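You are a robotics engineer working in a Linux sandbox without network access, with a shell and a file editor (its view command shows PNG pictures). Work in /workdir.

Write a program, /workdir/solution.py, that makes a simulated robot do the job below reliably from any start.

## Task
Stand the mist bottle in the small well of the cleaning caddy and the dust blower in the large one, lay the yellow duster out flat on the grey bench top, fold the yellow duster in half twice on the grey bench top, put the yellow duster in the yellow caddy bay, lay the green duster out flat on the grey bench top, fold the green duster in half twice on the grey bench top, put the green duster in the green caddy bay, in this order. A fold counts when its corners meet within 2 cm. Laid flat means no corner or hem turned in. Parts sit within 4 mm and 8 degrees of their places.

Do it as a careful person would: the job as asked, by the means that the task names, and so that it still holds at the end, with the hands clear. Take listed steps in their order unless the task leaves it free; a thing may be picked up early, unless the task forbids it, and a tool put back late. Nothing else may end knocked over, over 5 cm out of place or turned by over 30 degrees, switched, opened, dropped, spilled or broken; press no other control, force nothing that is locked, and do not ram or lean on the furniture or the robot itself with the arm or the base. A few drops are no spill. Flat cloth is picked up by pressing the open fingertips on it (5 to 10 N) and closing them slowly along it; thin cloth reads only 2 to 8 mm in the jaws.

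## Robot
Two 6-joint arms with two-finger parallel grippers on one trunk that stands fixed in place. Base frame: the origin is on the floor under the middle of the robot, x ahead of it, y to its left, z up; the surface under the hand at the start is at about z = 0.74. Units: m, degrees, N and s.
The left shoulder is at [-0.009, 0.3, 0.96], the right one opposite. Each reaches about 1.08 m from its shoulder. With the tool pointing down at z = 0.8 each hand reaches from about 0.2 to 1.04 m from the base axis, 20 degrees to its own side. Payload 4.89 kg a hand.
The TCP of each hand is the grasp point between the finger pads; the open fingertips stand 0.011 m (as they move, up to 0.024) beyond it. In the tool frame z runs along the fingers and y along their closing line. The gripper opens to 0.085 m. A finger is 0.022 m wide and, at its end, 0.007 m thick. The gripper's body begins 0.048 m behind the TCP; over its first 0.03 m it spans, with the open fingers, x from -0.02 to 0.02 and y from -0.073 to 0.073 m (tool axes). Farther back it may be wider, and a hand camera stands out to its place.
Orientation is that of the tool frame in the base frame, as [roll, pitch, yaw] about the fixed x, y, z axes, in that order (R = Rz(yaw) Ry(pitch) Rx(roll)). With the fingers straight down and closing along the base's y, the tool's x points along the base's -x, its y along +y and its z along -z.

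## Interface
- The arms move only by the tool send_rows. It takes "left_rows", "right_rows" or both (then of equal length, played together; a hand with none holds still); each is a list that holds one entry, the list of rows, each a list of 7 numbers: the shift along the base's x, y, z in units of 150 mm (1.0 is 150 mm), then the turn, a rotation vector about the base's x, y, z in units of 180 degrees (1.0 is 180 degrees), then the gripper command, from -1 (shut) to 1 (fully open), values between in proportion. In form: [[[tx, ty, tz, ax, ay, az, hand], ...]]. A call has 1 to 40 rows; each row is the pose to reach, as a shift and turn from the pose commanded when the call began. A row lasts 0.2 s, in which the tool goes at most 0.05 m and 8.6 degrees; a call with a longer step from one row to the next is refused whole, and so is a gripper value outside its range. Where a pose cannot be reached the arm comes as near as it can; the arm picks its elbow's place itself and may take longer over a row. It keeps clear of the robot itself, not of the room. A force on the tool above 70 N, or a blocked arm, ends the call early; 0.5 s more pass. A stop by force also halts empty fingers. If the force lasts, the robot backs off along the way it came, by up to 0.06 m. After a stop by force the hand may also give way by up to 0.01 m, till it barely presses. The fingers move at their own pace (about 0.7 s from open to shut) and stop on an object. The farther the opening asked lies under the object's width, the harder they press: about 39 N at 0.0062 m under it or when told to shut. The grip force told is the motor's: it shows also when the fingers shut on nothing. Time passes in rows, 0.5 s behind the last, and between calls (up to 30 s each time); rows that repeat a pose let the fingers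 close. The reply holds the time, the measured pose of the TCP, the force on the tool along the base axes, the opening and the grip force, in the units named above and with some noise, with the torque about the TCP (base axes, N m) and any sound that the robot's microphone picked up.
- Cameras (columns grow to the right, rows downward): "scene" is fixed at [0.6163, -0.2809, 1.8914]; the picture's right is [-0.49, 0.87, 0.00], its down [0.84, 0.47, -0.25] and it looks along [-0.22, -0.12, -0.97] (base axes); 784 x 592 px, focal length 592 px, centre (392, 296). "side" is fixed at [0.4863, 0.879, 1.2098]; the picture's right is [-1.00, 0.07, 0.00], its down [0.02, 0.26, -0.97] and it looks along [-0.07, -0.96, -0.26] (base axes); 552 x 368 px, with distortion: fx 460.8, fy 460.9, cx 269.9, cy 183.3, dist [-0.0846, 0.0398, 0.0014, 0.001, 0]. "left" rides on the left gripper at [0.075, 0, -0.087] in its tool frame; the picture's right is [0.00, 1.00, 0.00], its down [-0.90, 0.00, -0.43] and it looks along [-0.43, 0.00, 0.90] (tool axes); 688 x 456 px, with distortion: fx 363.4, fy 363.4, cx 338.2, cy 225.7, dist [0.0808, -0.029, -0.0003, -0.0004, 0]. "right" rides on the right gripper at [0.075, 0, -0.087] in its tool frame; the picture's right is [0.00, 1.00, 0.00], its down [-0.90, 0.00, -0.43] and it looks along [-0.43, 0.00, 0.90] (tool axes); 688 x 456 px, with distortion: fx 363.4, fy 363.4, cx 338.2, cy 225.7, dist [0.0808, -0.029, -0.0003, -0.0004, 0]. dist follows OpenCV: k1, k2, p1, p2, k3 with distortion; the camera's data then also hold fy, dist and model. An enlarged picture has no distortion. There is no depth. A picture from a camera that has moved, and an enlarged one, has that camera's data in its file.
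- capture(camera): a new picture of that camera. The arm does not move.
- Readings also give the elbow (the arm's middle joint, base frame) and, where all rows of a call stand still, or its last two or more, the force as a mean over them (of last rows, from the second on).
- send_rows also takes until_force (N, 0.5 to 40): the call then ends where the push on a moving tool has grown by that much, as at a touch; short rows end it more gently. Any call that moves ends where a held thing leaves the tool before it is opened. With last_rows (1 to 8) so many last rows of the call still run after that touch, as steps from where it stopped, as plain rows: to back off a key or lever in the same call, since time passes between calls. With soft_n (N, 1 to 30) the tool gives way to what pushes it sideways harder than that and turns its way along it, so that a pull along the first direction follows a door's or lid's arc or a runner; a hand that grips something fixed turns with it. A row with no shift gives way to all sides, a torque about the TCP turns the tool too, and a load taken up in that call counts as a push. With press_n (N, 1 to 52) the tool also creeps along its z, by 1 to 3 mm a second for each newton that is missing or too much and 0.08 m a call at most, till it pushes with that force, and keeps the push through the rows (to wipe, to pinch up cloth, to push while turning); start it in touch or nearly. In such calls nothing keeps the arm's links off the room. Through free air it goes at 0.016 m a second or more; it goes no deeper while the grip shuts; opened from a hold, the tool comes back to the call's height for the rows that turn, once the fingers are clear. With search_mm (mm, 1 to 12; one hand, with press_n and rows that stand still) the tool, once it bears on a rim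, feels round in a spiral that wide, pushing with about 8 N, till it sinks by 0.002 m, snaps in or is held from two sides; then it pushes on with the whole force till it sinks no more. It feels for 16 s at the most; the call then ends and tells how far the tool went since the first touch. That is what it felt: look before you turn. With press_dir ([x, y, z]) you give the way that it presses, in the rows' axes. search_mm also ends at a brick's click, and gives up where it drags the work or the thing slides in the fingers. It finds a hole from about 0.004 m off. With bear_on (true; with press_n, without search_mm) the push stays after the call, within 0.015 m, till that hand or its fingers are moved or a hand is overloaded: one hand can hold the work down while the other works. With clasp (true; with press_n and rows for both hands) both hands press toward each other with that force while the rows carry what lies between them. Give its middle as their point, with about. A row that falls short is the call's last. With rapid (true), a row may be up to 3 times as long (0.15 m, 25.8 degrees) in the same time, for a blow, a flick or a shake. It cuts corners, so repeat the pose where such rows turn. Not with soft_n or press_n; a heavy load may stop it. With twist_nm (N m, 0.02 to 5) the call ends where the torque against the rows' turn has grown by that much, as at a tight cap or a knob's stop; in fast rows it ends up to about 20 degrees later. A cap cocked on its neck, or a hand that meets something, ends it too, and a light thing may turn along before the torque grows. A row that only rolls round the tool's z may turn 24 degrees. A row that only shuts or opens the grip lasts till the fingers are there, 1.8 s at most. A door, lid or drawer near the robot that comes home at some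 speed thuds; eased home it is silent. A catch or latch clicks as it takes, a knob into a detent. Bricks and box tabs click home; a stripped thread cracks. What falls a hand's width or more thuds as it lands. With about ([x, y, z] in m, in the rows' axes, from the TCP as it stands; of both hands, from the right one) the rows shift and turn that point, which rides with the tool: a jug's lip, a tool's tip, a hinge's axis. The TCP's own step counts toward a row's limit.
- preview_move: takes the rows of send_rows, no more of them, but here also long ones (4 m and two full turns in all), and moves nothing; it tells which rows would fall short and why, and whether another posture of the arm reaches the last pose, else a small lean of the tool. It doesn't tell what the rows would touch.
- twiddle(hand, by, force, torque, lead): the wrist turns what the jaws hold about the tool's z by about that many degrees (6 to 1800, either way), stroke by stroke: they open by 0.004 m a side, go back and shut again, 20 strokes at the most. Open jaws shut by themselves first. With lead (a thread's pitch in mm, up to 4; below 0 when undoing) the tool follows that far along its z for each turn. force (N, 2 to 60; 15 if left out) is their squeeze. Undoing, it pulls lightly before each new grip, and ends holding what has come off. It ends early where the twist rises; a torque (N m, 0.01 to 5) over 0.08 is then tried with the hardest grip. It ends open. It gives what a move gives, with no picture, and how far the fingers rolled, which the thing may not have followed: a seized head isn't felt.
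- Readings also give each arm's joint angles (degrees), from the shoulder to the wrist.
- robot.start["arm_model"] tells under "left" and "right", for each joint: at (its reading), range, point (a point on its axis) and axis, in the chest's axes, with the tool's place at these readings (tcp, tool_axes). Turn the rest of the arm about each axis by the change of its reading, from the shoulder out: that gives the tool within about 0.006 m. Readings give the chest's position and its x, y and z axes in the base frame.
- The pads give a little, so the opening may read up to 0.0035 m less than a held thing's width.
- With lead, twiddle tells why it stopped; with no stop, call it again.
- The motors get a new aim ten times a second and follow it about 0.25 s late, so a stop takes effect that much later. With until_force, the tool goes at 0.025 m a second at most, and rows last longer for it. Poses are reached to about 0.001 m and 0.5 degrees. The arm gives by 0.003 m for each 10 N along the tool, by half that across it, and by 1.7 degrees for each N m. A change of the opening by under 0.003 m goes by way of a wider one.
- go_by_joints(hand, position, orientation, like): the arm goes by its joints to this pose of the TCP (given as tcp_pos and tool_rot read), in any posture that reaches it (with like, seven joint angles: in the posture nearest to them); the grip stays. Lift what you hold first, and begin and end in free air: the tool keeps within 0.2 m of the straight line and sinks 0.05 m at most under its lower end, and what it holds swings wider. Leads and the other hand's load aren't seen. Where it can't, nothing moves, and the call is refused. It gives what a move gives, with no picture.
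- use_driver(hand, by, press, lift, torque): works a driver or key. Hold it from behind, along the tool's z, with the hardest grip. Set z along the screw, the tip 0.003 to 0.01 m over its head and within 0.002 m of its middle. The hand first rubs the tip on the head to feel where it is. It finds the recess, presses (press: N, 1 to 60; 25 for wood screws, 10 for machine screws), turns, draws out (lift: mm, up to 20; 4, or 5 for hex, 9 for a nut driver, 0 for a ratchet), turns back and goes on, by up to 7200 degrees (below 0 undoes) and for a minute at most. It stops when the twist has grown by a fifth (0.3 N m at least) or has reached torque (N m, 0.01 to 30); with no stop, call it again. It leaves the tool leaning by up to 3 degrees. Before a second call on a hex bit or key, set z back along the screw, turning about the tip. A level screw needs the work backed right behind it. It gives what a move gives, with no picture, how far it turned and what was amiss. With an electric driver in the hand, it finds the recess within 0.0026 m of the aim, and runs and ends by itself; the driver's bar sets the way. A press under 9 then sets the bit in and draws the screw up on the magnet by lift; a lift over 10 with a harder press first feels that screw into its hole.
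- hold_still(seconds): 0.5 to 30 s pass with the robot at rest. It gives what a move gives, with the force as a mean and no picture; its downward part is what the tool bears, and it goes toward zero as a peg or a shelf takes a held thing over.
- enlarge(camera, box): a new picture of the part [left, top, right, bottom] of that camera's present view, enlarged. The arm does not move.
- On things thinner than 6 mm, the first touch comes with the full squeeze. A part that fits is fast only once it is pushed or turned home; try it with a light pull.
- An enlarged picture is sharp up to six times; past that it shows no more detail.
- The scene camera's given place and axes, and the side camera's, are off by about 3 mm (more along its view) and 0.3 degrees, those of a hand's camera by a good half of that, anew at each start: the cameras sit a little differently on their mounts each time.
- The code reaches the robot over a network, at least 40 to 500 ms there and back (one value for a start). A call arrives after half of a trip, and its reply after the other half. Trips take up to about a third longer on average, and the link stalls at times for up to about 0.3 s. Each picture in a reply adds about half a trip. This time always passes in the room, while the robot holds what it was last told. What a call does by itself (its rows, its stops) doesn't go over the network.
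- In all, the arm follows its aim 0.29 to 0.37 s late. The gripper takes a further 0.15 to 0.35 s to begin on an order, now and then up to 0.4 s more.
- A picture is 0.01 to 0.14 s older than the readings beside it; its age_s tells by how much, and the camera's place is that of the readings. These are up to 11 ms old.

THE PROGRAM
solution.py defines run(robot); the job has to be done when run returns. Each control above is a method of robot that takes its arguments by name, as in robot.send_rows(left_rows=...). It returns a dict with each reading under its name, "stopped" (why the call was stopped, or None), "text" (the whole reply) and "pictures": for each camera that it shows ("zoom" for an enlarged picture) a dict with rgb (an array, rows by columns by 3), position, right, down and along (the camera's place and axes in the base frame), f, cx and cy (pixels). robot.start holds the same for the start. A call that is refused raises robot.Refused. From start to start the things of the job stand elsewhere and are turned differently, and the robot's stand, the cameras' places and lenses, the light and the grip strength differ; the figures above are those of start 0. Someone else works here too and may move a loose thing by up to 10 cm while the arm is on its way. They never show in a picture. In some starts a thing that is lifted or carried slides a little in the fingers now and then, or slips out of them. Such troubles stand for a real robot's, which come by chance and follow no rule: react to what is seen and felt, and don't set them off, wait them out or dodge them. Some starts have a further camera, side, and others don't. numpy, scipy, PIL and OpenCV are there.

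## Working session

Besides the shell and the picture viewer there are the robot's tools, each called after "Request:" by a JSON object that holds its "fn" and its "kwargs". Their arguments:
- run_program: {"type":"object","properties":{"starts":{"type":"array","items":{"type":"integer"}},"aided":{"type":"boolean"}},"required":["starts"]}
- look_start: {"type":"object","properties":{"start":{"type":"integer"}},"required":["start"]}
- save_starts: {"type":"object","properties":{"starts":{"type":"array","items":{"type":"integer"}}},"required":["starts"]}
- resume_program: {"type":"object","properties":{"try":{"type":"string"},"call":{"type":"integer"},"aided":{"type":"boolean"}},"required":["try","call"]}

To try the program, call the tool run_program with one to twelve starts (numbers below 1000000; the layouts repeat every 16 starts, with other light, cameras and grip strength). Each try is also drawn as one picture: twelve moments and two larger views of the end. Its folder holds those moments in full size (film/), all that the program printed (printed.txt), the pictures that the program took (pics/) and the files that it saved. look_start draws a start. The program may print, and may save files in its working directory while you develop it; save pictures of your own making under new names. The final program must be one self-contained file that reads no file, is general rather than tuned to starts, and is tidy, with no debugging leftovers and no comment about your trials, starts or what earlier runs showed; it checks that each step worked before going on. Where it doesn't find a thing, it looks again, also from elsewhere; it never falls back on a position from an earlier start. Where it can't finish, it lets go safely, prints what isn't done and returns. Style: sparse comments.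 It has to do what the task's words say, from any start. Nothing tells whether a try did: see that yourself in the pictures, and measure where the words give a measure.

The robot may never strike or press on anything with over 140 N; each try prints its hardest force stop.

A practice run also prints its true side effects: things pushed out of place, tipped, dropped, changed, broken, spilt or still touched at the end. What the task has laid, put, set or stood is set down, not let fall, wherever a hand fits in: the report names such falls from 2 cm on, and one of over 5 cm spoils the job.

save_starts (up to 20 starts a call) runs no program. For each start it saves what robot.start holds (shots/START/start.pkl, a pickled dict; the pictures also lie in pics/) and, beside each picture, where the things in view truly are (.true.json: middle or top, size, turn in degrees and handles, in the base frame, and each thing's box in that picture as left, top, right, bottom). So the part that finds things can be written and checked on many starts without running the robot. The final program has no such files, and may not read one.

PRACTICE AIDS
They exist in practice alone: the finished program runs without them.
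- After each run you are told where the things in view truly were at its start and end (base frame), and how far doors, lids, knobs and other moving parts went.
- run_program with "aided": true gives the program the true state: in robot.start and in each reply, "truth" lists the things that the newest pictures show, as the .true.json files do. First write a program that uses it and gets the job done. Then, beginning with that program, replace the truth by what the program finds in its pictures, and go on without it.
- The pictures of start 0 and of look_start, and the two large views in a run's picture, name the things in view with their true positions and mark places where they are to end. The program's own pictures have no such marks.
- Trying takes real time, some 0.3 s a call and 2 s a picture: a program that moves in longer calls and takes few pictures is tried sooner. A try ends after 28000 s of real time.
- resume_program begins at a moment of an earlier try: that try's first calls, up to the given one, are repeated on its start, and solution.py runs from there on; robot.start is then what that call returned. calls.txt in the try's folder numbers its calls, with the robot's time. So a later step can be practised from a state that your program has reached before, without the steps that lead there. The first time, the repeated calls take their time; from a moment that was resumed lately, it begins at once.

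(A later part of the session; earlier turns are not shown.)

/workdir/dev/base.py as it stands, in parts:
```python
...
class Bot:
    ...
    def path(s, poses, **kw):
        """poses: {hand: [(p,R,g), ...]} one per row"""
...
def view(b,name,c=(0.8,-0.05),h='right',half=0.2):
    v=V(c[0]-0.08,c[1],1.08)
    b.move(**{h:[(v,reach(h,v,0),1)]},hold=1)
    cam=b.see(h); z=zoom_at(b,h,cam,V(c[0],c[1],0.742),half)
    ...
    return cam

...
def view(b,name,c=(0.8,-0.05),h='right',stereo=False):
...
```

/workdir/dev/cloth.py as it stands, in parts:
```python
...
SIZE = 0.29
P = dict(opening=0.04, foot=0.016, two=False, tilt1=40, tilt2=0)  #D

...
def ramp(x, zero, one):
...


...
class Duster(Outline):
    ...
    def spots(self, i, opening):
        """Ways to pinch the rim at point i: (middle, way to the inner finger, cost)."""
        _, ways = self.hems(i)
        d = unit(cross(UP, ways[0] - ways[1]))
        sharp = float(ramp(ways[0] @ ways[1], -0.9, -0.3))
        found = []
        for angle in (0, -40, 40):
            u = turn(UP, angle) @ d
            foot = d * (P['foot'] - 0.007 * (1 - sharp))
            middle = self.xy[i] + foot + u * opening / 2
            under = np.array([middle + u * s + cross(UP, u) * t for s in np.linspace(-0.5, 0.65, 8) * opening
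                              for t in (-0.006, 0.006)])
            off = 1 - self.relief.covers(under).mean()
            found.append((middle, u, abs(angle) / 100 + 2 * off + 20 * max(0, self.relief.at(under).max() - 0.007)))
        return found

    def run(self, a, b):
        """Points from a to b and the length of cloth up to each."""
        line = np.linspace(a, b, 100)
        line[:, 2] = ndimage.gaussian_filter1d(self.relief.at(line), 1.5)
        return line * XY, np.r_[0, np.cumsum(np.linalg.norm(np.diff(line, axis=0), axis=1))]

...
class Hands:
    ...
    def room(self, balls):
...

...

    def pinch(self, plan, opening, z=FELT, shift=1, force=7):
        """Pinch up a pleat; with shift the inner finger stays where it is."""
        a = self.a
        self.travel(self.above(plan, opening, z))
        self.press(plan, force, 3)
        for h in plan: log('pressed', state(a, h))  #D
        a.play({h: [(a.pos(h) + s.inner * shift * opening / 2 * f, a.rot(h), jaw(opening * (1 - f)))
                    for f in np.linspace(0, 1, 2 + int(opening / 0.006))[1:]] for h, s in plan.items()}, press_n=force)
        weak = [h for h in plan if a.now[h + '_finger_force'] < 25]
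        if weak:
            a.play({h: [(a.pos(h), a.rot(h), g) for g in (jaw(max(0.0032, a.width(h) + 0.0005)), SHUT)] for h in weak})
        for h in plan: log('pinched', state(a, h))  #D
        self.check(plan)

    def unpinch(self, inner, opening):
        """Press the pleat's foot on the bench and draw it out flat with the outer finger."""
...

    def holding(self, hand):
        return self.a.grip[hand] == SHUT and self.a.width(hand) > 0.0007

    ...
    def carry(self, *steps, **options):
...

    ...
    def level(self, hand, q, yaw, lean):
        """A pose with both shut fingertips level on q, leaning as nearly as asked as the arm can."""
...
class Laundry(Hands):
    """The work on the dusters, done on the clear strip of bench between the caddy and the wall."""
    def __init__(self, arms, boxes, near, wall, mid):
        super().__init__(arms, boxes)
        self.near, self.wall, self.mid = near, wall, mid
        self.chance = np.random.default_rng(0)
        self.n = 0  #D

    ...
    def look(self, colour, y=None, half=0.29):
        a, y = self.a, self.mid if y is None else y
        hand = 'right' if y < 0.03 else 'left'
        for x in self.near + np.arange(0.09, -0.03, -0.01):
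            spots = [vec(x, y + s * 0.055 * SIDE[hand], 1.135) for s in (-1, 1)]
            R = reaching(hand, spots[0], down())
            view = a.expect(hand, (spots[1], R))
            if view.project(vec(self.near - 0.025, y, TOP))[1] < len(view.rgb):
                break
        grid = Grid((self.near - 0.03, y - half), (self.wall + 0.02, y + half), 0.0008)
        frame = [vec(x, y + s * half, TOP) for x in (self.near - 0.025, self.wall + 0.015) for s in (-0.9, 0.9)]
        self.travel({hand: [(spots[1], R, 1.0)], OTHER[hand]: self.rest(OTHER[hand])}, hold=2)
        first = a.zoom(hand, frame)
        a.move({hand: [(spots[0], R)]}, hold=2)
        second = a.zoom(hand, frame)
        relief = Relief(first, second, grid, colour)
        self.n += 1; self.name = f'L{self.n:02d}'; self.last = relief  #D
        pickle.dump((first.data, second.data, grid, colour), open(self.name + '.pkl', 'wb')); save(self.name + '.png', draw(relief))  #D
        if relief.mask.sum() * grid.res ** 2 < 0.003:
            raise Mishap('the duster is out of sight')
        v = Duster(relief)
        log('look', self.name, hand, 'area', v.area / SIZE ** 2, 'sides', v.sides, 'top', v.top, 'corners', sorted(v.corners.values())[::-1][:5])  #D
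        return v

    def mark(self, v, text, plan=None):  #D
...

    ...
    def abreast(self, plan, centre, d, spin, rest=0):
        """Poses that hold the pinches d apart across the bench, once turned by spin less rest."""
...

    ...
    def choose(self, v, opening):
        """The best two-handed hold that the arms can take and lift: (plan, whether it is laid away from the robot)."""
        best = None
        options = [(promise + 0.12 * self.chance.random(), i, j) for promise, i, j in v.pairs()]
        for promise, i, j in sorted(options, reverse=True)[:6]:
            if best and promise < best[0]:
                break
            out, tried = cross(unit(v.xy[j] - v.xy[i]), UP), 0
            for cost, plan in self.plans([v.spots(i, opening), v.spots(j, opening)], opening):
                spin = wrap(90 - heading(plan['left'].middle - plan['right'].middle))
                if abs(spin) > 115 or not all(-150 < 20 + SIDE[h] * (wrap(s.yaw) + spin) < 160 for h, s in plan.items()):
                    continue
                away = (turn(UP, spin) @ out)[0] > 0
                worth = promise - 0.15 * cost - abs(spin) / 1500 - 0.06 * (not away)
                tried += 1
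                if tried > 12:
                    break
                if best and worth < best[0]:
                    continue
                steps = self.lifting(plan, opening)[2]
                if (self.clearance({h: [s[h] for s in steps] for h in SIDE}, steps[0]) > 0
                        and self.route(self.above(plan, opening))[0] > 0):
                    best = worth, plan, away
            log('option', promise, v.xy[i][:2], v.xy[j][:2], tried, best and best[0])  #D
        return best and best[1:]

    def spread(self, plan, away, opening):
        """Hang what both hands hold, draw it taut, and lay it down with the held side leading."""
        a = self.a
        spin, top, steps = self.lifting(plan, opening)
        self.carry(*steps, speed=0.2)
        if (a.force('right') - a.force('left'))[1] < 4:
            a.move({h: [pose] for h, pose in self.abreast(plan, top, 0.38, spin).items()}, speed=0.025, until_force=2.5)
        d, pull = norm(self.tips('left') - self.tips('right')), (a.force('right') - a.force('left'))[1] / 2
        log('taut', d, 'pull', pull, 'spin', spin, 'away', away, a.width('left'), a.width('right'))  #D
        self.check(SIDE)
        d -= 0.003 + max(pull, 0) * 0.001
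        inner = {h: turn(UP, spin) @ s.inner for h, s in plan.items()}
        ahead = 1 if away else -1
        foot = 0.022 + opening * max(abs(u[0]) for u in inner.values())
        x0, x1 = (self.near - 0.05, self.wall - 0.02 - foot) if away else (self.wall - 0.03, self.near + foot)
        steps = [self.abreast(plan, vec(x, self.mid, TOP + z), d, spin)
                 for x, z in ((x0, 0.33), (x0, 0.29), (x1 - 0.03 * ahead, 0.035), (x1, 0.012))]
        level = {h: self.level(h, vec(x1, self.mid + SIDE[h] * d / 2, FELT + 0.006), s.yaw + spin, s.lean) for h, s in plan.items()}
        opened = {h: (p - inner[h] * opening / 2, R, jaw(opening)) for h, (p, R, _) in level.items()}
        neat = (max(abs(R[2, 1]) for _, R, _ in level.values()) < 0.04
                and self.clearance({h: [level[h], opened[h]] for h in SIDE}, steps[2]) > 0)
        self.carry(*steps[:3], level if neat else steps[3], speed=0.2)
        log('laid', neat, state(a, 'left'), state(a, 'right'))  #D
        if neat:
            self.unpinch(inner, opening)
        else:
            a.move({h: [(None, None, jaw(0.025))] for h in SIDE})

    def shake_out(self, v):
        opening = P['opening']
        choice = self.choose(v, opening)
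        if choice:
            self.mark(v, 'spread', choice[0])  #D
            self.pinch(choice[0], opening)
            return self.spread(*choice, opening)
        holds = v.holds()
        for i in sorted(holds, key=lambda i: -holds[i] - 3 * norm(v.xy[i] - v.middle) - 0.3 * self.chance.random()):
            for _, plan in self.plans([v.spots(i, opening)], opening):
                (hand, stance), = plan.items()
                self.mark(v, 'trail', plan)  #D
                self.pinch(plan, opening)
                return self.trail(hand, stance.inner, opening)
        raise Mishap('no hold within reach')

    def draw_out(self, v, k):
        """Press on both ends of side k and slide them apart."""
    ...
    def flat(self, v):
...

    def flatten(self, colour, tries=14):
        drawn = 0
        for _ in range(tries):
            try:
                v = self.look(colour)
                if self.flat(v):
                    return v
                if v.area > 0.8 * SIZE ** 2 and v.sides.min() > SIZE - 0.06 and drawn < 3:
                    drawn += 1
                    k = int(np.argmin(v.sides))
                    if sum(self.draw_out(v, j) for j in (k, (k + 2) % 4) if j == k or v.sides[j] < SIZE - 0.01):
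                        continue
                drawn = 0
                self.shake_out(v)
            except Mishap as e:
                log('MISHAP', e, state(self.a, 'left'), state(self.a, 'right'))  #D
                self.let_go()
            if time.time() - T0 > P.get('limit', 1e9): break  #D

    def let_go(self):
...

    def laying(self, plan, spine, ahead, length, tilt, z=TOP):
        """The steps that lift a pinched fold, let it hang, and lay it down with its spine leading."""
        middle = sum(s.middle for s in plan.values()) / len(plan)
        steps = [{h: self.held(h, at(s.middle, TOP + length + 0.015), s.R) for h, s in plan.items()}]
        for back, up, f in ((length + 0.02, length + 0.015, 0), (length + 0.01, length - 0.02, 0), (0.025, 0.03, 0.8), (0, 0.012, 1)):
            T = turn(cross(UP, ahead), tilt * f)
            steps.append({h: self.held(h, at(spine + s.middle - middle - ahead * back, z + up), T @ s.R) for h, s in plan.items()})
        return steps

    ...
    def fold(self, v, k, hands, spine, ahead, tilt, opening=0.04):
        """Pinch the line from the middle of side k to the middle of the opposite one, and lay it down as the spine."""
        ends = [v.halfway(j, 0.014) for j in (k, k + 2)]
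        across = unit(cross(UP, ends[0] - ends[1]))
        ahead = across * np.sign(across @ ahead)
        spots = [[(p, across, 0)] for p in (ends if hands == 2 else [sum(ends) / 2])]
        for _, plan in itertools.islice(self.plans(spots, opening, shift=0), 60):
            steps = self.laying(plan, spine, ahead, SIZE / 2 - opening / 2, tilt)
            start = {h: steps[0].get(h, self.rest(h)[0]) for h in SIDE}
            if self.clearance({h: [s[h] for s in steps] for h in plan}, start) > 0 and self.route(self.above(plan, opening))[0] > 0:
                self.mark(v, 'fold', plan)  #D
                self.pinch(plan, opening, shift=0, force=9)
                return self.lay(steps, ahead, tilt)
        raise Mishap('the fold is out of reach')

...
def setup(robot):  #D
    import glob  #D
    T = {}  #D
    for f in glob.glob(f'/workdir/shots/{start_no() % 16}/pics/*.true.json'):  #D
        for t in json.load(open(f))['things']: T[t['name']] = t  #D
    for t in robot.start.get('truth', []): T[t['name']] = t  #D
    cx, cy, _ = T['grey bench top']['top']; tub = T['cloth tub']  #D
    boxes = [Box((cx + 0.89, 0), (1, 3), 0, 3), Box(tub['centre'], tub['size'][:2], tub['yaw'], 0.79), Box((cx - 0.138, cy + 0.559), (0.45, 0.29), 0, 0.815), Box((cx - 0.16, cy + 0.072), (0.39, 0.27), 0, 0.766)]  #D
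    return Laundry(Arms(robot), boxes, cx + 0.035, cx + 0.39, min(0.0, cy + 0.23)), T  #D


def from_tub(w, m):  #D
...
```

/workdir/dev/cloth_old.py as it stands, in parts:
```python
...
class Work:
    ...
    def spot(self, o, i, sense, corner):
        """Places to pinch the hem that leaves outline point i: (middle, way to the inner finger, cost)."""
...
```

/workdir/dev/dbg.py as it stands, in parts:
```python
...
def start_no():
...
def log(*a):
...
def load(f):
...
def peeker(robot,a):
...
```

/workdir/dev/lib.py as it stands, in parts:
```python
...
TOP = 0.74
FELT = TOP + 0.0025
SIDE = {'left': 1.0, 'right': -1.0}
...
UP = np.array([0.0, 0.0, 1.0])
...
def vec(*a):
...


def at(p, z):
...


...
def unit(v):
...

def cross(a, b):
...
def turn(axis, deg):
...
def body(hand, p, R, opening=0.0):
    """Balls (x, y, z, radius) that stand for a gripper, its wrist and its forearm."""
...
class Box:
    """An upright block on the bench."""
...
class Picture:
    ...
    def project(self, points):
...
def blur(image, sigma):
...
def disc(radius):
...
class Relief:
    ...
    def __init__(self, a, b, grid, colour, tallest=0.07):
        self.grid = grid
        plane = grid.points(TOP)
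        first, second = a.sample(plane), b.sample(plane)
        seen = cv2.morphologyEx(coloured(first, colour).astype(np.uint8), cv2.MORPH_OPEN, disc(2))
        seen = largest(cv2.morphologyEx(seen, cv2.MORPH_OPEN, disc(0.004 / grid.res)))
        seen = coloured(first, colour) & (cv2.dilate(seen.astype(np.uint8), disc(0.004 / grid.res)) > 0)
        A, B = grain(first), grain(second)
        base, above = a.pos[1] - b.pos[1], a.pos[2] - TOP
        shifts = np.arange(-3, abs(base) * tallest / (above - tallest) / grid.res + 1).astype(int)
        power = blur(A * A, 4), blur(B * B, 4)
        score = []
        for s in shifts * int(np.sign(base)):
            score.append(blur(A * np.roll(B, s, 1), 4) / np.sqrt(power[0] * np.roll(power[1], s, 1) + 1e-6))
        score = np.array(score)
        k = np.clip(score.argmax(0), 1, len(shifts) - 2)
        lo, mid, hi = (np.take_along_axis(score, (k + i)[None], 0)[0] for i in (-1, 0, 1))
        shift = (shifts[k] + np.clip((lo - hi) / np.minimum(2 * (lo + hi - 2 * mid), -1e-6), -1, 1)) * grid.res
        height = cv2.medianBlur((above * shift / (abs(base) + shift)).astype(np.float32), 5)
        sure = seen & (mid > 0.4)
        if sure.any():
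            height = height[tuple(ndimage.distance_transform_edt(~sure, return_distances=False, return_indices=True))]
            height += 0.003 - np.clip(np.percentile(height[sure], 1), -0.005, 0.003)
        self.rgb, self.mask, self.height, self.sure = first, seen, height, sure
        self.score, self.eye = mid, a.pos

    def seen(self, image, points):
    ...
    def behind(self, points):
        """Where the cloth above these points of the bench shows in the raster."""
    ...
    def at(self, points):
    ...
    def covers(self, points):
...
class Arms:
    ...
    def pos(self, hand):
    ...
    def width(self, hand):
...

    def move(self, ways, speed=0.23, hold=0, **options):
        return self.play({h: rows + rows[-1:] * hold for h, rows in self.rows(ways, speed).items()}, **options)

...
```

View /tmp/m.png

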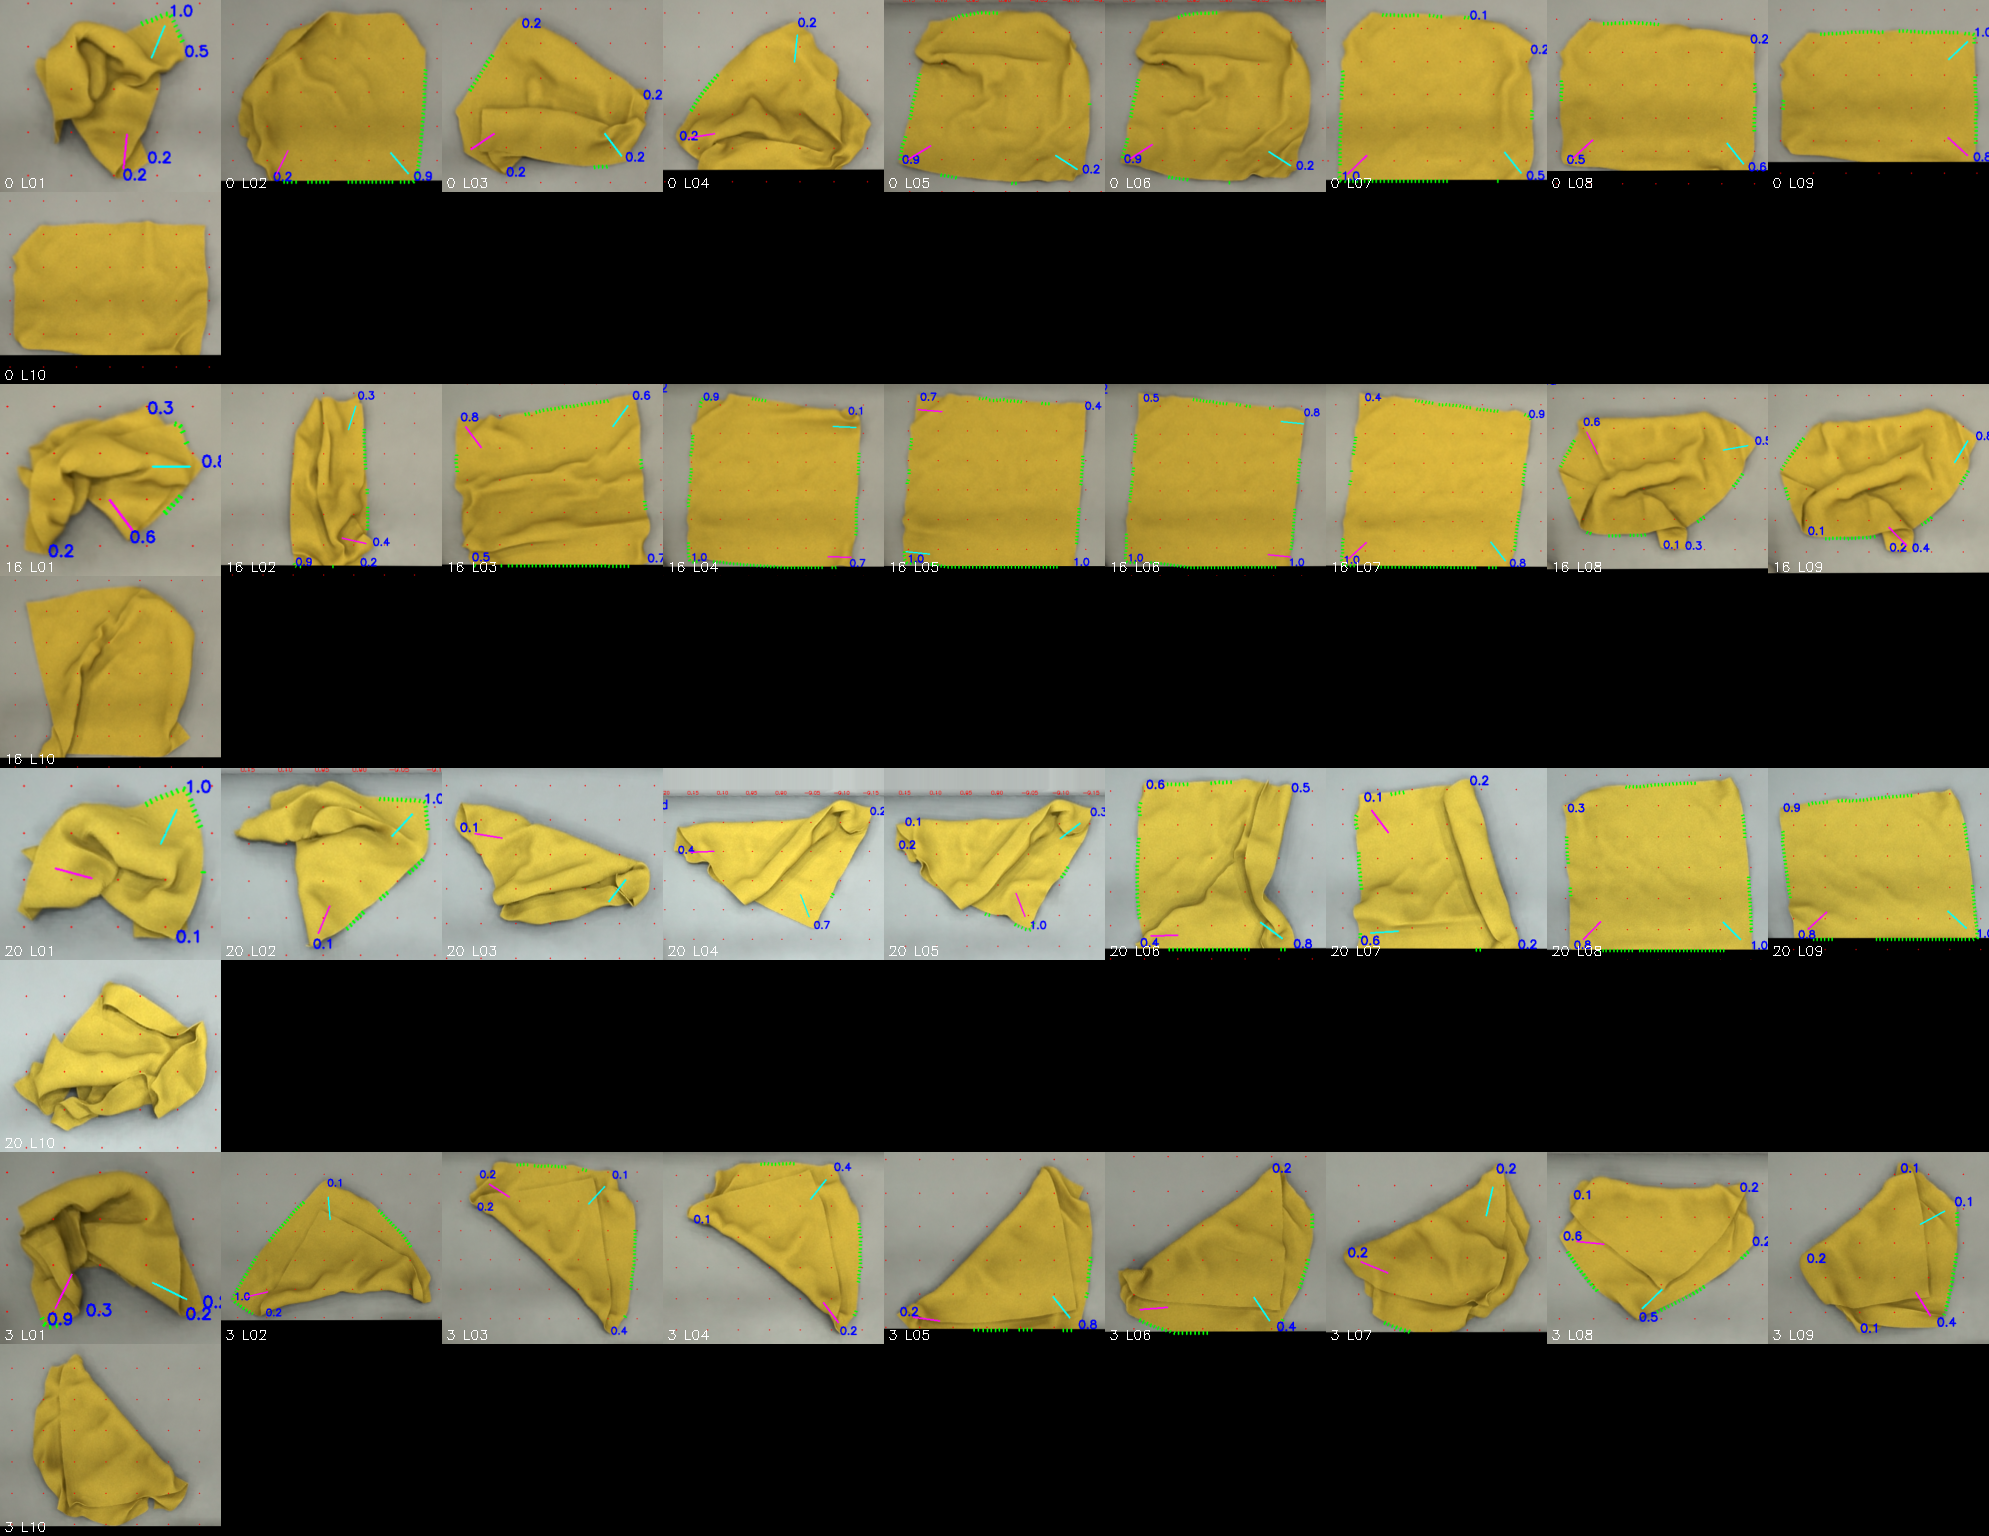

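```bash
cd /workdir; for d in runs/013_start* runs/014_start*; do awk -v d=$d '/taut/{t=$3; sp=$7; aw=$9; f=1; next} /MISHAP/{f=0} /laid/{if(f){neat=$3; x=$5}} /look/{if(f&&t>0.19) print substr(d,6), t, "spin",sp, "away",aw, neat, x, $3, $6, $8,$9,$10,$11,$13; f=0}' $d/log.txt; done; ls runs/014_start0 runs/014_start0/film
```

```text
013_start0 0.2335 spin  away  left 0.1151, L03 0.04388 0.002934 (((0.709 0.147 0.758) -0.132
013_start1 0.2435 spin  away  left 0.1176, L06 0.08173 0.0008067 (((0.684 0.14 0.741) -0.15
013_start12 0.2279 spin  away  left 0.1137, L04 0.04633 -0.0001512 (((0.76 0.034 0.741) -0.13
013_start12 0.2313 spin  away  left 0.1141, L06 0.05879 -0.00038 (((0.664 0.154 0.744) -0.133
013_start12 0.2598 spin  away  left 0.1285, L07 0.02422 0.003849 (((0.694 0.074 0.747) -0.208
013_start13 0.2019 spin  away  left 0.0521, L04 0.07827 -0.001549 (((0.709 0.084 0.741) -0.185
013_start2 0.213 spin  away  left 0.1025, L02 0.03508 0.002003 (((0.589 0.092 0.76) -0.117
013_start6 0.2365 spin  away  left 0.1158, L07 0.07193 0.0002534 (((0.656 0.145 0.741) -0.126
013_start9 0.2494 spin  away  left 0.1186, L03 0.05495 -0.001864 (((0.754 0.026 0.741) -0.217
013_start9 0.2489 spin  away  left 0.1222, L04 0.07343 -0.003529 (((0.703 0.14 0.741) -0.136
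014_start0 0.2217 spin 3.355 away False True [0.7236, L07 0.7869 [0.248,0.279,0.194,0.246] top 0.02624 corners 0.5019
014_start0 0.2224 spin -1.338 away False True [0.7333, L08 0.717 [0.211,0.275,0.194,0.244] top 0.02084 corners 0.5374
014_start0 0.2308 spin 1.451 away False True [0.7302, L09 0.6553 [0.18,0.27,0.194,0.25] top 0.01884 corners 0.79
014_start1 0.2343 spin -5.349 away False True [0.704, L02 0.5646 [0.233,0.266,0.099,0.286] top 0.02878 corners 0.9122
014_start1 0.2051 spin -1.46 away False True [0.6872, L05 0.8817 [0.229,0.267,0.24,0.279] top 0.01991 corners 0.8622
014_start1 0.1964 spin 2.802 away True True [0.9127, L06 0.8597 [0.226,0.261,0.276,0.256] top 0.03829 corners 0.8363
014_start1 0.2032 spin 3.866 away False True [0.6958, L08 0.8437 [0.196,0.25,0.265,0.272] top 0.02932 corners 0.6905
014_start1 0.2059 spin -83.85 away False True [0.6971, L09 0.8765 [0.259,0.244,0.251,0.277] top 0.03097 corners 0.9292
014_start11 0.2084 spin 90.6 away False True [0.6877, L09 0.7546 [0.23,0.25,0.23,0.252] top 0.03747 corners 0.6314
014_start12 0.2369 spin 83.42 away False True [0.6973, L03 0.6419 [0.204,0.242,0.235,0.228] top 0.04102 corners 0.4783
014_start13 0.2217 spin -9.48 away True True [0.955, L02 0.6257 [0.214,0.24,0.192,0.211] top 0.03272 corners 0.3152
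014_start13 0.1939 spin 7.231 away False True [0.7338, L03 0.8891 [0.271,0.237,0.266,0.28] top 0.02246 corners 0.6754
014_start13 0.2289 spin 3.101 away True True [0.9643, L06 0.9664 [0.282,0.276,0.278,0.279] top 0.01135 corners 0.7898
014_start16 0.2239 spin -87.19 away False True [0.7388, L03 0.7831 [0.224,0.269,0.254,0.269] top 0.02375 corners 0.7285
014_start16 0.221 spin -8.901 away True True [0.9638, L04 0.9322 [0.28,0.277,0.26,0.268] top 0.02145 corners 0.945
014_start19 0.3424 spin -13.13 away False False [0.7514, L02 0.5239 [0.241,0.346,0.073,0.2] top 0.03461 corners 0.8966
014_start19 0.2298 spin -28.66 away True False [0.9498, L03 0.9015 [0.276,0.282,0.229,0.273] top 0.02405 corners 0.9194
014_start19 0.1967 spin 83.62 away False True [0.73, L04 0.8997 [0.261,0.254,0.269,0.277] top 0.01767 corners 0.7871
014_start20 0.2541 spin 29.84 away True True [0.9563, L04 0.4123 [0.054,0.263,0.217,0.291] top 0.03958 corners 0.4179
014_start20 0.2089 spin 0.1841 away False True [0.7301, L09 0.7564 [0.205,0.284,0.231,0.268] top 0.01616 corners 0.8564
014_start29 0.1963 spin -63.31 away True True [0.9676, L03 0.9259 [0.253,0.276,0.273,0.276] top 0.0199 corners 0.9586
014_start3 0.3154 spin 7.81 away False False [0.7568, L02 0.5248 [0.255,0.337,0.135,0.146] top 0.059 corners 0.1932
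014_start3 0.1983 spin -30.52 away True True [0.9506, L08 0.4387 [0.205,0.198,0.086,0.244] top 0.03314 corners 0.5327
014_start4 0.2311 spin -78.23 away False False [0.7439, L03 0.7409 [0.267,0.263,0.207,0.272] top 0.02992 corners 1
014_start4 0.2081 spin 14.82 away True True [0.9659, L04 0.9692 [0.268,0.286,0.284,0.284] top 0.0137 corners 1
runs/014_start0:
L01.pkl
L01.png
L02.pkl
L02.png
L03.pkl
L03.png
L04.pkl
L04.png
L05.pkl
L05.png
L06.pkl
L06.png
L07.pkl
L07.png
L08.pkl
L08.png
L09.pkl
L09.png
L10.pkl
L10.png
calls.txt
film
film.png
log.txt
pics
printed.txt
solution.py

runs/014_start0/film:
00_0s.png
01_20s.png
02_39s.png
03_51s.png
04_73s.png
05_97s.png
06_119s.png
07_144s.png
08_172s.png
09_192s.png
10_230s.png
11_270s.png
```

```bash
cd /workdir; for d in runs/014_start*; do for f in $d/film/*.png; do t=$(basename $f .png | sed 's/.*_//; s/s//'); awk -v t=$t -v f=$f '/taut/{split($1,a,"[[|]"); t0=a[2]; if (t>=t0-1 && t<=t0+6) print f, t0, $3, $9}' $d/log.txt; done; done; sed -n '/c86/,/c99/p' runs/014_start0/log.txt | cut -c1-220; sed -n '85,90p' runs/014_start0/calls.txt | cut -c1-250
```

```text
runs/014_start0/film/03_51s.png 45 0.1621 False
runs/014_start0/film/07_144s.png 138 0.1841 True
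runs/014_start1/film/02_45s.png 45 0.2343 False
runs/014_start1/film/05_101s.png 101 0.1567 True
runs/014_start1/film/09_211s.png 211 0.2032 False
runs/014_start11/film/04_84s.png 79 0.1889 False
runs/014_start11/film/09_215s.png 210 0.1731 False
runs/014_start13/film/04_80s.png 75 0.1939 False
runs/014_start13/film/07_138s.png 132 0.2289 True
runs/014_start16/film/04_74s.png 68 0.2239 False
runs/014_start19/film/03_68s.png 62 0.3424 False
runs/014_start19/film/04_90s.png 91 0.2298 True
runs/014_start19/film/06_126s.png 122 0.1967 False
runs/014_start20/film/10_243s.png 238 0.2089 False
runs/014_start29/film/03_53s.png 47 0.1767 False
runs/014_start29/film/05_83s.png 78 0.1963 True
runs/014_start3/film/04_80s.png 76 0.1774 True
runs/014_start4/film/06_115s.png 110 0.2081 True
[209|500|c86] taut 0.2224 pull 2.45 spin -1.338 away False 0.0018 0.0023
[213|514|c87] laid True left [0.7333, 0.1085, 0.7733] [180.0, 0.3, -137.5] F[0.0, -0.9, 0.9] w=0.0018 ff=39.1 right [0.7337, -0.1067, 0.7709] [-179.8, 0.1, 127.3] F[-0.8, 0.2, -0.4] w=0.0023 ff=39.2
[216|523|c89] unpinched left [0.7209, 0.1213, 0.7695] [-179.9, 0.3, -137.5] F[0.7, 0.4, -0.6] w=0.035 ff=0.1
[216|523|c89] unpinched right [0.7206, -0.1181, 0.7649] [-179.9, 0.1, 127.3] F[1.0, -0.3, 4.2] w=0.0349 ff=0.0
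[221|531|c93] look L08 right area 0.717 sides [0.211,0.275,0.194,0.244] top 0.02084 corners (0.6245 0.5374 0.2 0 0)
[221|531|c93] option 1.218 [0.731,0.135] [0.72,-0.14] 13 1.04
[227|538|c95] pressed left [0.7545, 0.1101, 0.7654] [-179.9, 0.4, -137.4] F[-0.7, 0.21, 4.0] w=0.0352 ff=0.7
[227|538|c95] pressed right [0.7456, -0.1206, 0.7643] [180.0, 0.0, 127.7] F[-0.39, -0.29, 2.8] w=0.0351 ff=1.1
[232|552|c97] pinched left [0.7661, 0.0971, 0.7663] [179.9, 0.3, -137.2] F[-1.53, 1.49, 8.29] w=0.0021 ff=29.4
[232|552|c97] pinched right [0.7587, -0.1105, 0.7658] [-179.9, 0.1, 127.7] F[0.13, -0.24, 1.99] w=0.0018 ff=38.8
[237|572|c99] taut 0.2308 pull 1.9 spin 1.451 away False 0.0019 0.0018
85 207.2 s send_rows
86 208.6 s send_rows
87 213.0 s send_rows
88 214.2 s send_rows
89 216.3 s send_rows
90 219.3 s send_rows
```

```bash
cd /workdir; python3 -c "
import cv2;print(cv2.imread('runs/014_start20/film/10_243s.png').shape)"; python3 dev/montage.py /tmp/m.png 3 0.7 runs/014_start1/film/02_45s.png runs/014_start1/film/09_211s.png runs/014_start19/film/04_90s.png runs/014_start19/film/06_126s.png runs/014_start20/film/10_243s.png runs/014_start13/film/04_80s.png; ls runs/014_start*/P0*.png | head -20
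```

```text
(400, 640, 3)
runs/014_start1/P01.png
runs/014_start12/P01.png
runs/014_start12/P02.png
runs/014_start12/P03.png
runs/014_start12/P04.png
runs/014_start13/P01.png
runs/014_start13/P02.png
runs/014_start13/P03.png
runs/014_start13/P04.png
runs/014_start19/P01.png
runs/014_start19/P02.png
runs/014_start19/P03.png
runs/014_start19/P04.png
runs/014_start29/P01.png
runs/014_start29/P02.png
runs/014_start29/P03.png
runs/014_start29/P04.png
runs/014_start4/P01.png
runs/014_start4/P02.png
runs/014_start4/P03.png
```

View /tmp/m.png

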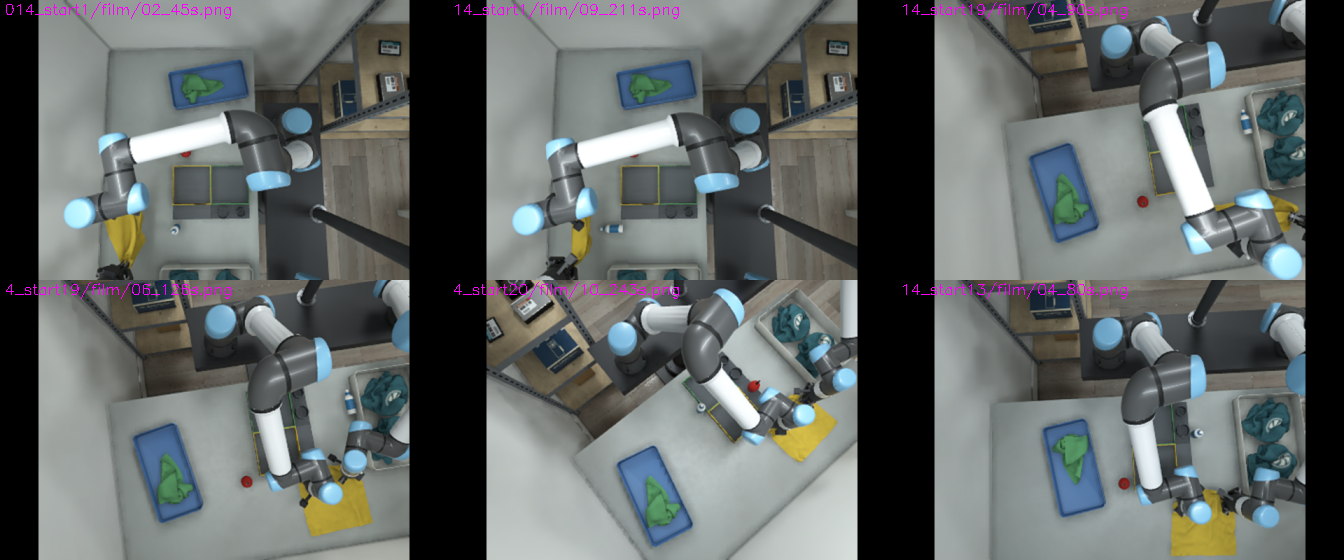

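```bash
cd /workdir; python3 - <<'E'
import re
s=open('dev/lib.py').read()
s=s.replace("""        self.score, self.eye = mid, a.pos
""","""        grey = np.log(cv2.cvtColor(first, cv2.COLOR_RGB2GRAY).astype(np.float32) + 4)
        self.lines = (blur(grey, 4) - blur(grey, 1.5)) * cv2.erode(seen.astype(np.uint8), disc(6))
        self.eye = a.pos
""")
s=s.replace("""    def move(self, ways, speed=0.23, hold=0, **options):""","""    def move(self, ways, speed=0.23, hold=0, **options):""")
open('dev/lib.py','w').write(s)
s=open('dev/cloth.py').read()
s=s.replace("if view.project(vec(self.near - 0.025, y, TOP))[1] < len(view.rgb):","if view.project(vec(self.near - 0.025, y, TOP))[1] > 0:")
s=s.replace("self.a.width(hand) > 0.0007","self.a.width(hand) > 0.00025")
s=s.replace("P = dict(opening=0.04, foot=0.016,","P = dict(opening=0.05, foot=0.016,")
old=s[s.index("        found = []\n        for angle in (0, -40, 40):"):s.index("    def run(self, a, b):")]
new='''        found = []
        for angle, deeper in itertools.product((0, -40, 40), (0, 0.018, 0.036) if self.area < 0.7 * SIZE ** 2 else (0,)):
            u = turn(UP, angle) @ d
            middle = self.xy[i] + d * (P['foot'] - 0.007 * (1 - sharp) + deeper) + u * opening / 2
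            under = np.array([[middle + u * s + cross(UP, u) * t for s in np.linspace(-0.55, 0.65, 30) * opening]
                              for t in (-0.006, 0.006)])
            off = 1 - self.relief.covers(under).mean()
            hem = ramp(self.relief.seen(self.relief.lines, self.relief.behind(under)).max(1).min(), 0.025, 0.05)
            found.append((middle, u, abs(angle) / 100 + 2 * off + 20 * max(0, self.relief.at(under).max() - 0.007)
                          + 20 * deeper + 1.2 * hem * (1 - self.corners.get(i, 0))))
        return sorted(found, key=lambda spot: spot[2])[:4]

'''
s=s.replace(old,new)
old=s[s.index("        x0, x1 = (self.near - 0.05"):s.index("        level = {h: self.level(h, vec(x1")]
new='''        x0, x1 = (self.near - 0.05, self.wall - 0.02 - foot) if away else (self.wall - 0.03, self.near + foot)
        while not away and self.room(np.vstack([body(h, p, R) for h, (p, R, _) in self.abreast(plan, vec(x0, self.mid, TOP + 0.28), d, spin).items()])) < 0.004:
            x0 -= 0.005
        kind = 'A' if away else self.chance.choice(list(P.get('kinds', 'A')))
        way_ = {'A': ((x0, 0.33), (x0, 0.29)), 'B': ((x0, 0.31), (x0, 0.275), (x0 - 0.06, 0.24)),
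                'C': ((x0, 0.31), (x0, 0.28)), 'D': ((self.near + 0.05, 0.31), (min(x0, self.wall - 0.06), 0.285))}[kind]
        steps = [self.abreast(plan, vec(x, self.mid, TOP + z), d, spin) for x, z in (*way_, (x1 - 0.03 * ahead, 0.035), (x1, 0.012))]
        log('kind', kind, self.wall - x0)
'''
s=s.replace(old,new)
s=s.replace("for h in SIDE}, steps[2]) > 0)\n        self.carry(*steps[:3], level if neat else steps[3], speed=0.2)","""for h in SIDE}, steps[-2]) > 0)
        if neat: steps[-1] = level
        if kind == 'A':
            self.carry(*steps, speed=0.2)
        elif kind == 'B':
            self.carry(steps[0], speed=0.15, hold=6); P.get('peek', lambda: 0)()
            self.carry(*steps[1:3], speed=0.08); P.get('peek', lambda: 0)()
            self.carry(*steps[3:], speed=0.12)
        elif kind == 'C':
            self.carry(*steps[:2], speed=0.15, hold=6)
            self.carry(*steps[2:], speed=0.5, rapid=True)
        else:
            self.carry(steps[0], speed=0.15)
            self.carry(*steps[1:], speed=0.55, rapid=True)""")
s=s.replace("worth = promise - 0.15 * cost - abs(spin) / 1500 - 0.06 * (not away)","worth = promise - 0.15 * cost - abs(spin) / 1500 - P.get('back', 0.06) * (not away)")
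s=s.replace("""    def shake_out(self, v):
        opening = P['opening']
        choice = self.choose(v, opening)
""","""    def shake_out(self, v, stuck):
        opening = P['opening']
        choice = None if stuck else self.choose(v, opening)
""")
old=s[s.index("    def flatten(self"):s.index("            except Mishap as e:\n                log('MISHAP'")]
new='''    def flatten(self, colour, tries=14):
        drawn, areas = 0, []
        for _ in range(tries):
            try:
                v = self.look(colour)
                if self.flat(v):
                    return v
                if v.area > 0.8 * SIZE ** 2 and v.sides.min() > SIZE - 0.06 and drawn < 4:
                    drawn += 1
                    k = int(np.argmin(v.sides))
                    if sum(self.draw_out(v, j) for j in (k, (k + 2) % 4) if j == k or v.sides[j] < SIZE - 0.01):
                        continue
                drawn = 0
                areas.append(v.area / SIZE ** 2)
                stuck = len(areas) > 3 and max(areas[-3:]) < min(0.62, max(areas[:-3]) + 0.04)
                if stuck:
                    areas.clear()
                self.shake_out(v, stuck)
'''
s=s.replace(old,new)
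# fold: longer drag, tilt fallback
s=s.replace("def laying(self, plan, spine, ahead, length, tilt, z=TOP):","def laying(self, plan, spine, ahead, length, tilt, z=TOP, drag=0.0):")
s=s.replace("for back, up, f in ((length + 0.02, length + 0.015, 0), (length + 0.01, length - 0.02, 0), (0.025, 0.03, 0.8), (0, 0.012, 1)):",
"for back, up, f in ((length + 0.02 + drag, length + 0.015, 0), (length + 0.01, length - 0.02 - drag / 4, 0), (0.025, 0.03, 0.8), (0, 0.012, 1)):")
old=s[s.index("        for _, plan in itertools.islice(self.plans(spots, opening, shift=0), 60):"):s.index("            start = {h: steps[0].get(h")]
new='''        for tilt, (_, plan) in itertools.product((tilt, tilt * 0.7, tilt * 0.4), itertools.islice(self.plans(spots, opening, shift=0), 25)):
            steps = self.laying(plan, spine, ahead, SIZE / 2 - opening / 2, tilt, drag=0.07)
'''
s=s.replace(old,new).replace("self.mark(v, 'fold', plan)  #D","self.mark(v, 'fold', plan); log('tilt', tilt)  #D")
s=s.replace("Box((cx - 0.138, cy + 0.559), (0.45, 0.29), 0, 0.815),","Box((cx - 0.138, cy + 0.559), (0.45, 0.29), 0, 0.815), Box((cx - 0.138, cy + 0.559), (0.38, 0.22), 0, 0.845),")
s=s.replace("    return Laundry(Arms(robot), boxes,","    boxes += [Box(T[n]['centre'], (0.06, 0.06), 0, 0.865) for n in ('mist bottle', 'dust blower') if n in T and T[n]['centre'][2] > 0.78]  #D\n    return Laundry(Arms(robot), boxes,")
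s=s.replace("def pinch(self, plan, opening, z=FELT, shift=1, force=7):","def pinch(self, plan, opening, z=FELT, shift=1, force=7, step=0.006):").replace("2 + int(opening / 0.006))[1:]]","2 + int(opening / step))[1:]]")
s=s.replace("self.chance = np.random.default_rng(0)","self.chance = np.random.default_rng(start_no())")
open('dev/cloth.py','w').write(s)
E
cat > solution.py <<'E'
import sys; sys.path.insert(0,'/workdir/dev')
from cloth import *
TRIALS=[(.07,.04,4),(.07,.04,20),(.07,.04,40),(.07,.085,9),(.07,.06,20),(.014,.04,9),(.04,.06,9),(.04,.04,9),(.14,.04,9),('edge',.05,9),(.07,.04,9,'fast'),(.07,.04,9,'lean')]
def trial(w,v,t,off):
    a=w.a; s,o,F=t[:3]
    along=unit(v.quad[2]-v.quad[1]); inward=cross(UP,along)
    if s=='edge':
        k=0 if off<0 else 2
        d=cross(UP,unit(v.quad[k+1]-v.quad[k])); p=(v.quad[k]+v.quad[k+1])/2+d*(o/2-0.008); shift=1
    else:
        p=(v.quad[1]+v.quad[2])/2+along*off+inward*s; d=along; shift=0
        if s>0.13: p=(v.quad[0]+v.quad[3])/2+along*off-inward*0.004
    plans=[pl for _,pl in w.plans([[(p,d,0)]],o,shift=shift)]
    if 'lean' in t: plans=[pl for pl in plans if abs(list(pl.values())[0].lean)>30]
    plan=plans[0]; (h,st),=plan.items()
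    w.mark(v,str(t),plan)
    try: w.pinch(plan,o,shift=shift,force=F,step=0.03 if 'fast' in t else 0.006)
    except Mishap as e: log('miss',e)
    w0=a.width(h); p0=a.pos(h)
    a.move({h:[(p0+UP*0.02,)]},speed=0.1); w1=a.width(h)
    a.move({h:[(p0+UP*0.002,)]},speed=0.1)
    log('TRIAL',t,'off',off,'lean',st.lean,'w',w0*1000,w1*1000)
    w.unpinch({h:d*shift},o)
@guarded
def run(robot):
    w,T=setup(robot); S=start_no(); a=w.a
    P.update(kinds='BCD',back=0.0,limit=1100,peek=peeker(robot,a) if 'side' in robot.start['pictures'] else lambda:0)
    from_tub(w,np.array(T['yellow duster']['centre']))
    v=w.flatten('yellow',11)
    if v is None:
        v=w.look('yellow')
        if v.area<0.8*SIZE**2: return
    w.fold(v,0,2,vec(w.near+0.08,w.mid,0),vec(-1,0,0),P['tilt1'])
    for n,i in enumerate(np.random.default_rng(S).permutation(12)[:8]):
        v=w.look('yellow')
        if not 0.4<v.area/SIZE**2<0.62: break
        trial(w,v,TRIALS[i],(0,0.075,-0.075)[n%3])
    P['limit']=1700
    log('AGAIN')
    if time.time()-T0<1500: w.flatten('yellow',5)
E
python3 -c "
import json,glob
for f in sorted(glob.glob('/workdir/shots/0/pics/*scene*.true.json')):
    for t in json.load(open(f))['things']: print({k:v for k,v in t.items() if k!='box'})
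"; time python3 dev/fake.py 0; time python3 dev/fake.py 4;  grep -c . /tmp/fake/000_start0/log.txt; grep -h "kind\|TRIAL\|tilt\|CRASH" /tmp/fake/*/log.txt | head -20
```

```text
{'name': 'mist bottle', 'centre': [0.444, -0.123, 0.8], 'size': [0.037, 0.037, 0.113], 'yaw': -54.0, 'tilt': 0, 'foot_top_z': [0.744, 0.857]}
{'name': 'dust blower', 'centre': [0.593, -0.365, 0.799], 'size': [0.05, 0.05, 0.118], 'yaw': -172.0, 'tilt': 0, 'foot_top_z': [0.74, 0.858]}
{'name': 'yellow duster', 'centre': [0.555, -0.772, 0.765], 'corners': [[0.461, -0.781, 0.749], [0.555, -0.851, 0.763], [0.646, -0.816, 0.771], [0.553, -0.68, 0.765]], 'top_z': 0.822}
{'name': 'grey bench top', 'top': [0.648, -0.227, 0.74], 'size': [1.385, 0.78], 'yaw': -90.0}
{'name': 'yellow caddy bay', 'top': [0.585, -0.192, 0.744], 'size': [0.188, 0.186], 'yaw': -90.0}
{'name': 'green duster', 'centre': [0.712, -0.797, 0.762], 'corners': [[0.581, -0.75, 0.771], [0.591, -0.79, 0.771], [0.752, -0.882, 0.761], [0.764, -0.722, 0.757]], 'top_z': 0.796}
{'name': 'green caddy bay', 'top': [0.392, -0.192, 0.744], 'size': [0.188, 0.186], 'yaw': -90.0}
{'name': 'cleaning caddy', 'centre': [0.488, -0.155, 0.753], 'size': [0.27, 0.39, 0.026], 'yaw': -90.0, 'tilt': 0, 'foot_top_z': [0.74, 0.766]}
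{'name': 'cloth tub', 'centre': [0.644, -0.78, 0.765], 'size': [0.2, 0.4, 0.05], 'yaw': -99.0, 'tilt': 0, 'foot_top_z': [0.74, 0.79]}
{'name': 'teal t-shirt', 'centre': [0.607, 0.325, 0.774], 'corners': [[0.512, 0.304, 0.746], [0.639, 0.219, 0.75], [0.723, 0.284, 0.754], [0.602, 0.446, 0.757]], 'top_z': 0.843}
{'name': 'wash basket', 'centre': [0.51, 0.332, 0.775], 'size': [0.28, 0.44, 0.07], 'yaw': -90.0, 'tilt': 0, 'foot_top_z': [0.74, 0.81]}
ok 0 222
  far right [ 0.972 -0.103  0.771] 0.82 -51
ok 4 279
67
[65|4|c31] kind C 0.03
[93|5|c44] kind C 0.03
[133|8|c64] kind C 0.03
[209|13|c108] kind C 0.03
[0|0|c0] {opening:0.05 foot:0.015 two:False tilt1:40 tilt2:35 limit:1000}
[0|0|c0] {opening:0.035 foot:0.024 two:False tilt1:40 tilt2:0 limit:1000}
[0|0|c0] {opening:0.05 foot:0.024 two:True tilt1:40 tilt2:0 limit:1000}
[0|0|c0] {opening:0.035 foot:0.015 two:False tilt1:40 tilt2:0 limit:1000}
[0|0|c0] {opening:0.05 foot:0.024 two:False tilt1:40 tilt2:35 limit:1000}
[0|0|c0] {opening:0.05 foot:0.015 two:True tilt1:40 tilt2:0 limit:1000}
[36|2|c14] kind B 0.03
[90|5|c44] kind C 0.03
[104|7|c52] tilt 28
[134|8|c69] TRIAL (0.07 0.04 20) off 0 lean 0 w 3 3
[160|10|c84] kind C 0.03
[189|11|c97] kind D 0.03
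[217|12|c110] kind D 0.03
[244|14|c123] kind A 0.405
[272|15|c135] kind A 0.405
real	0m15.493s
user	0m16.642s
sys	0m1.366s

real	0m15.985s
user	0m17.452s
sys	0m1.249s
```

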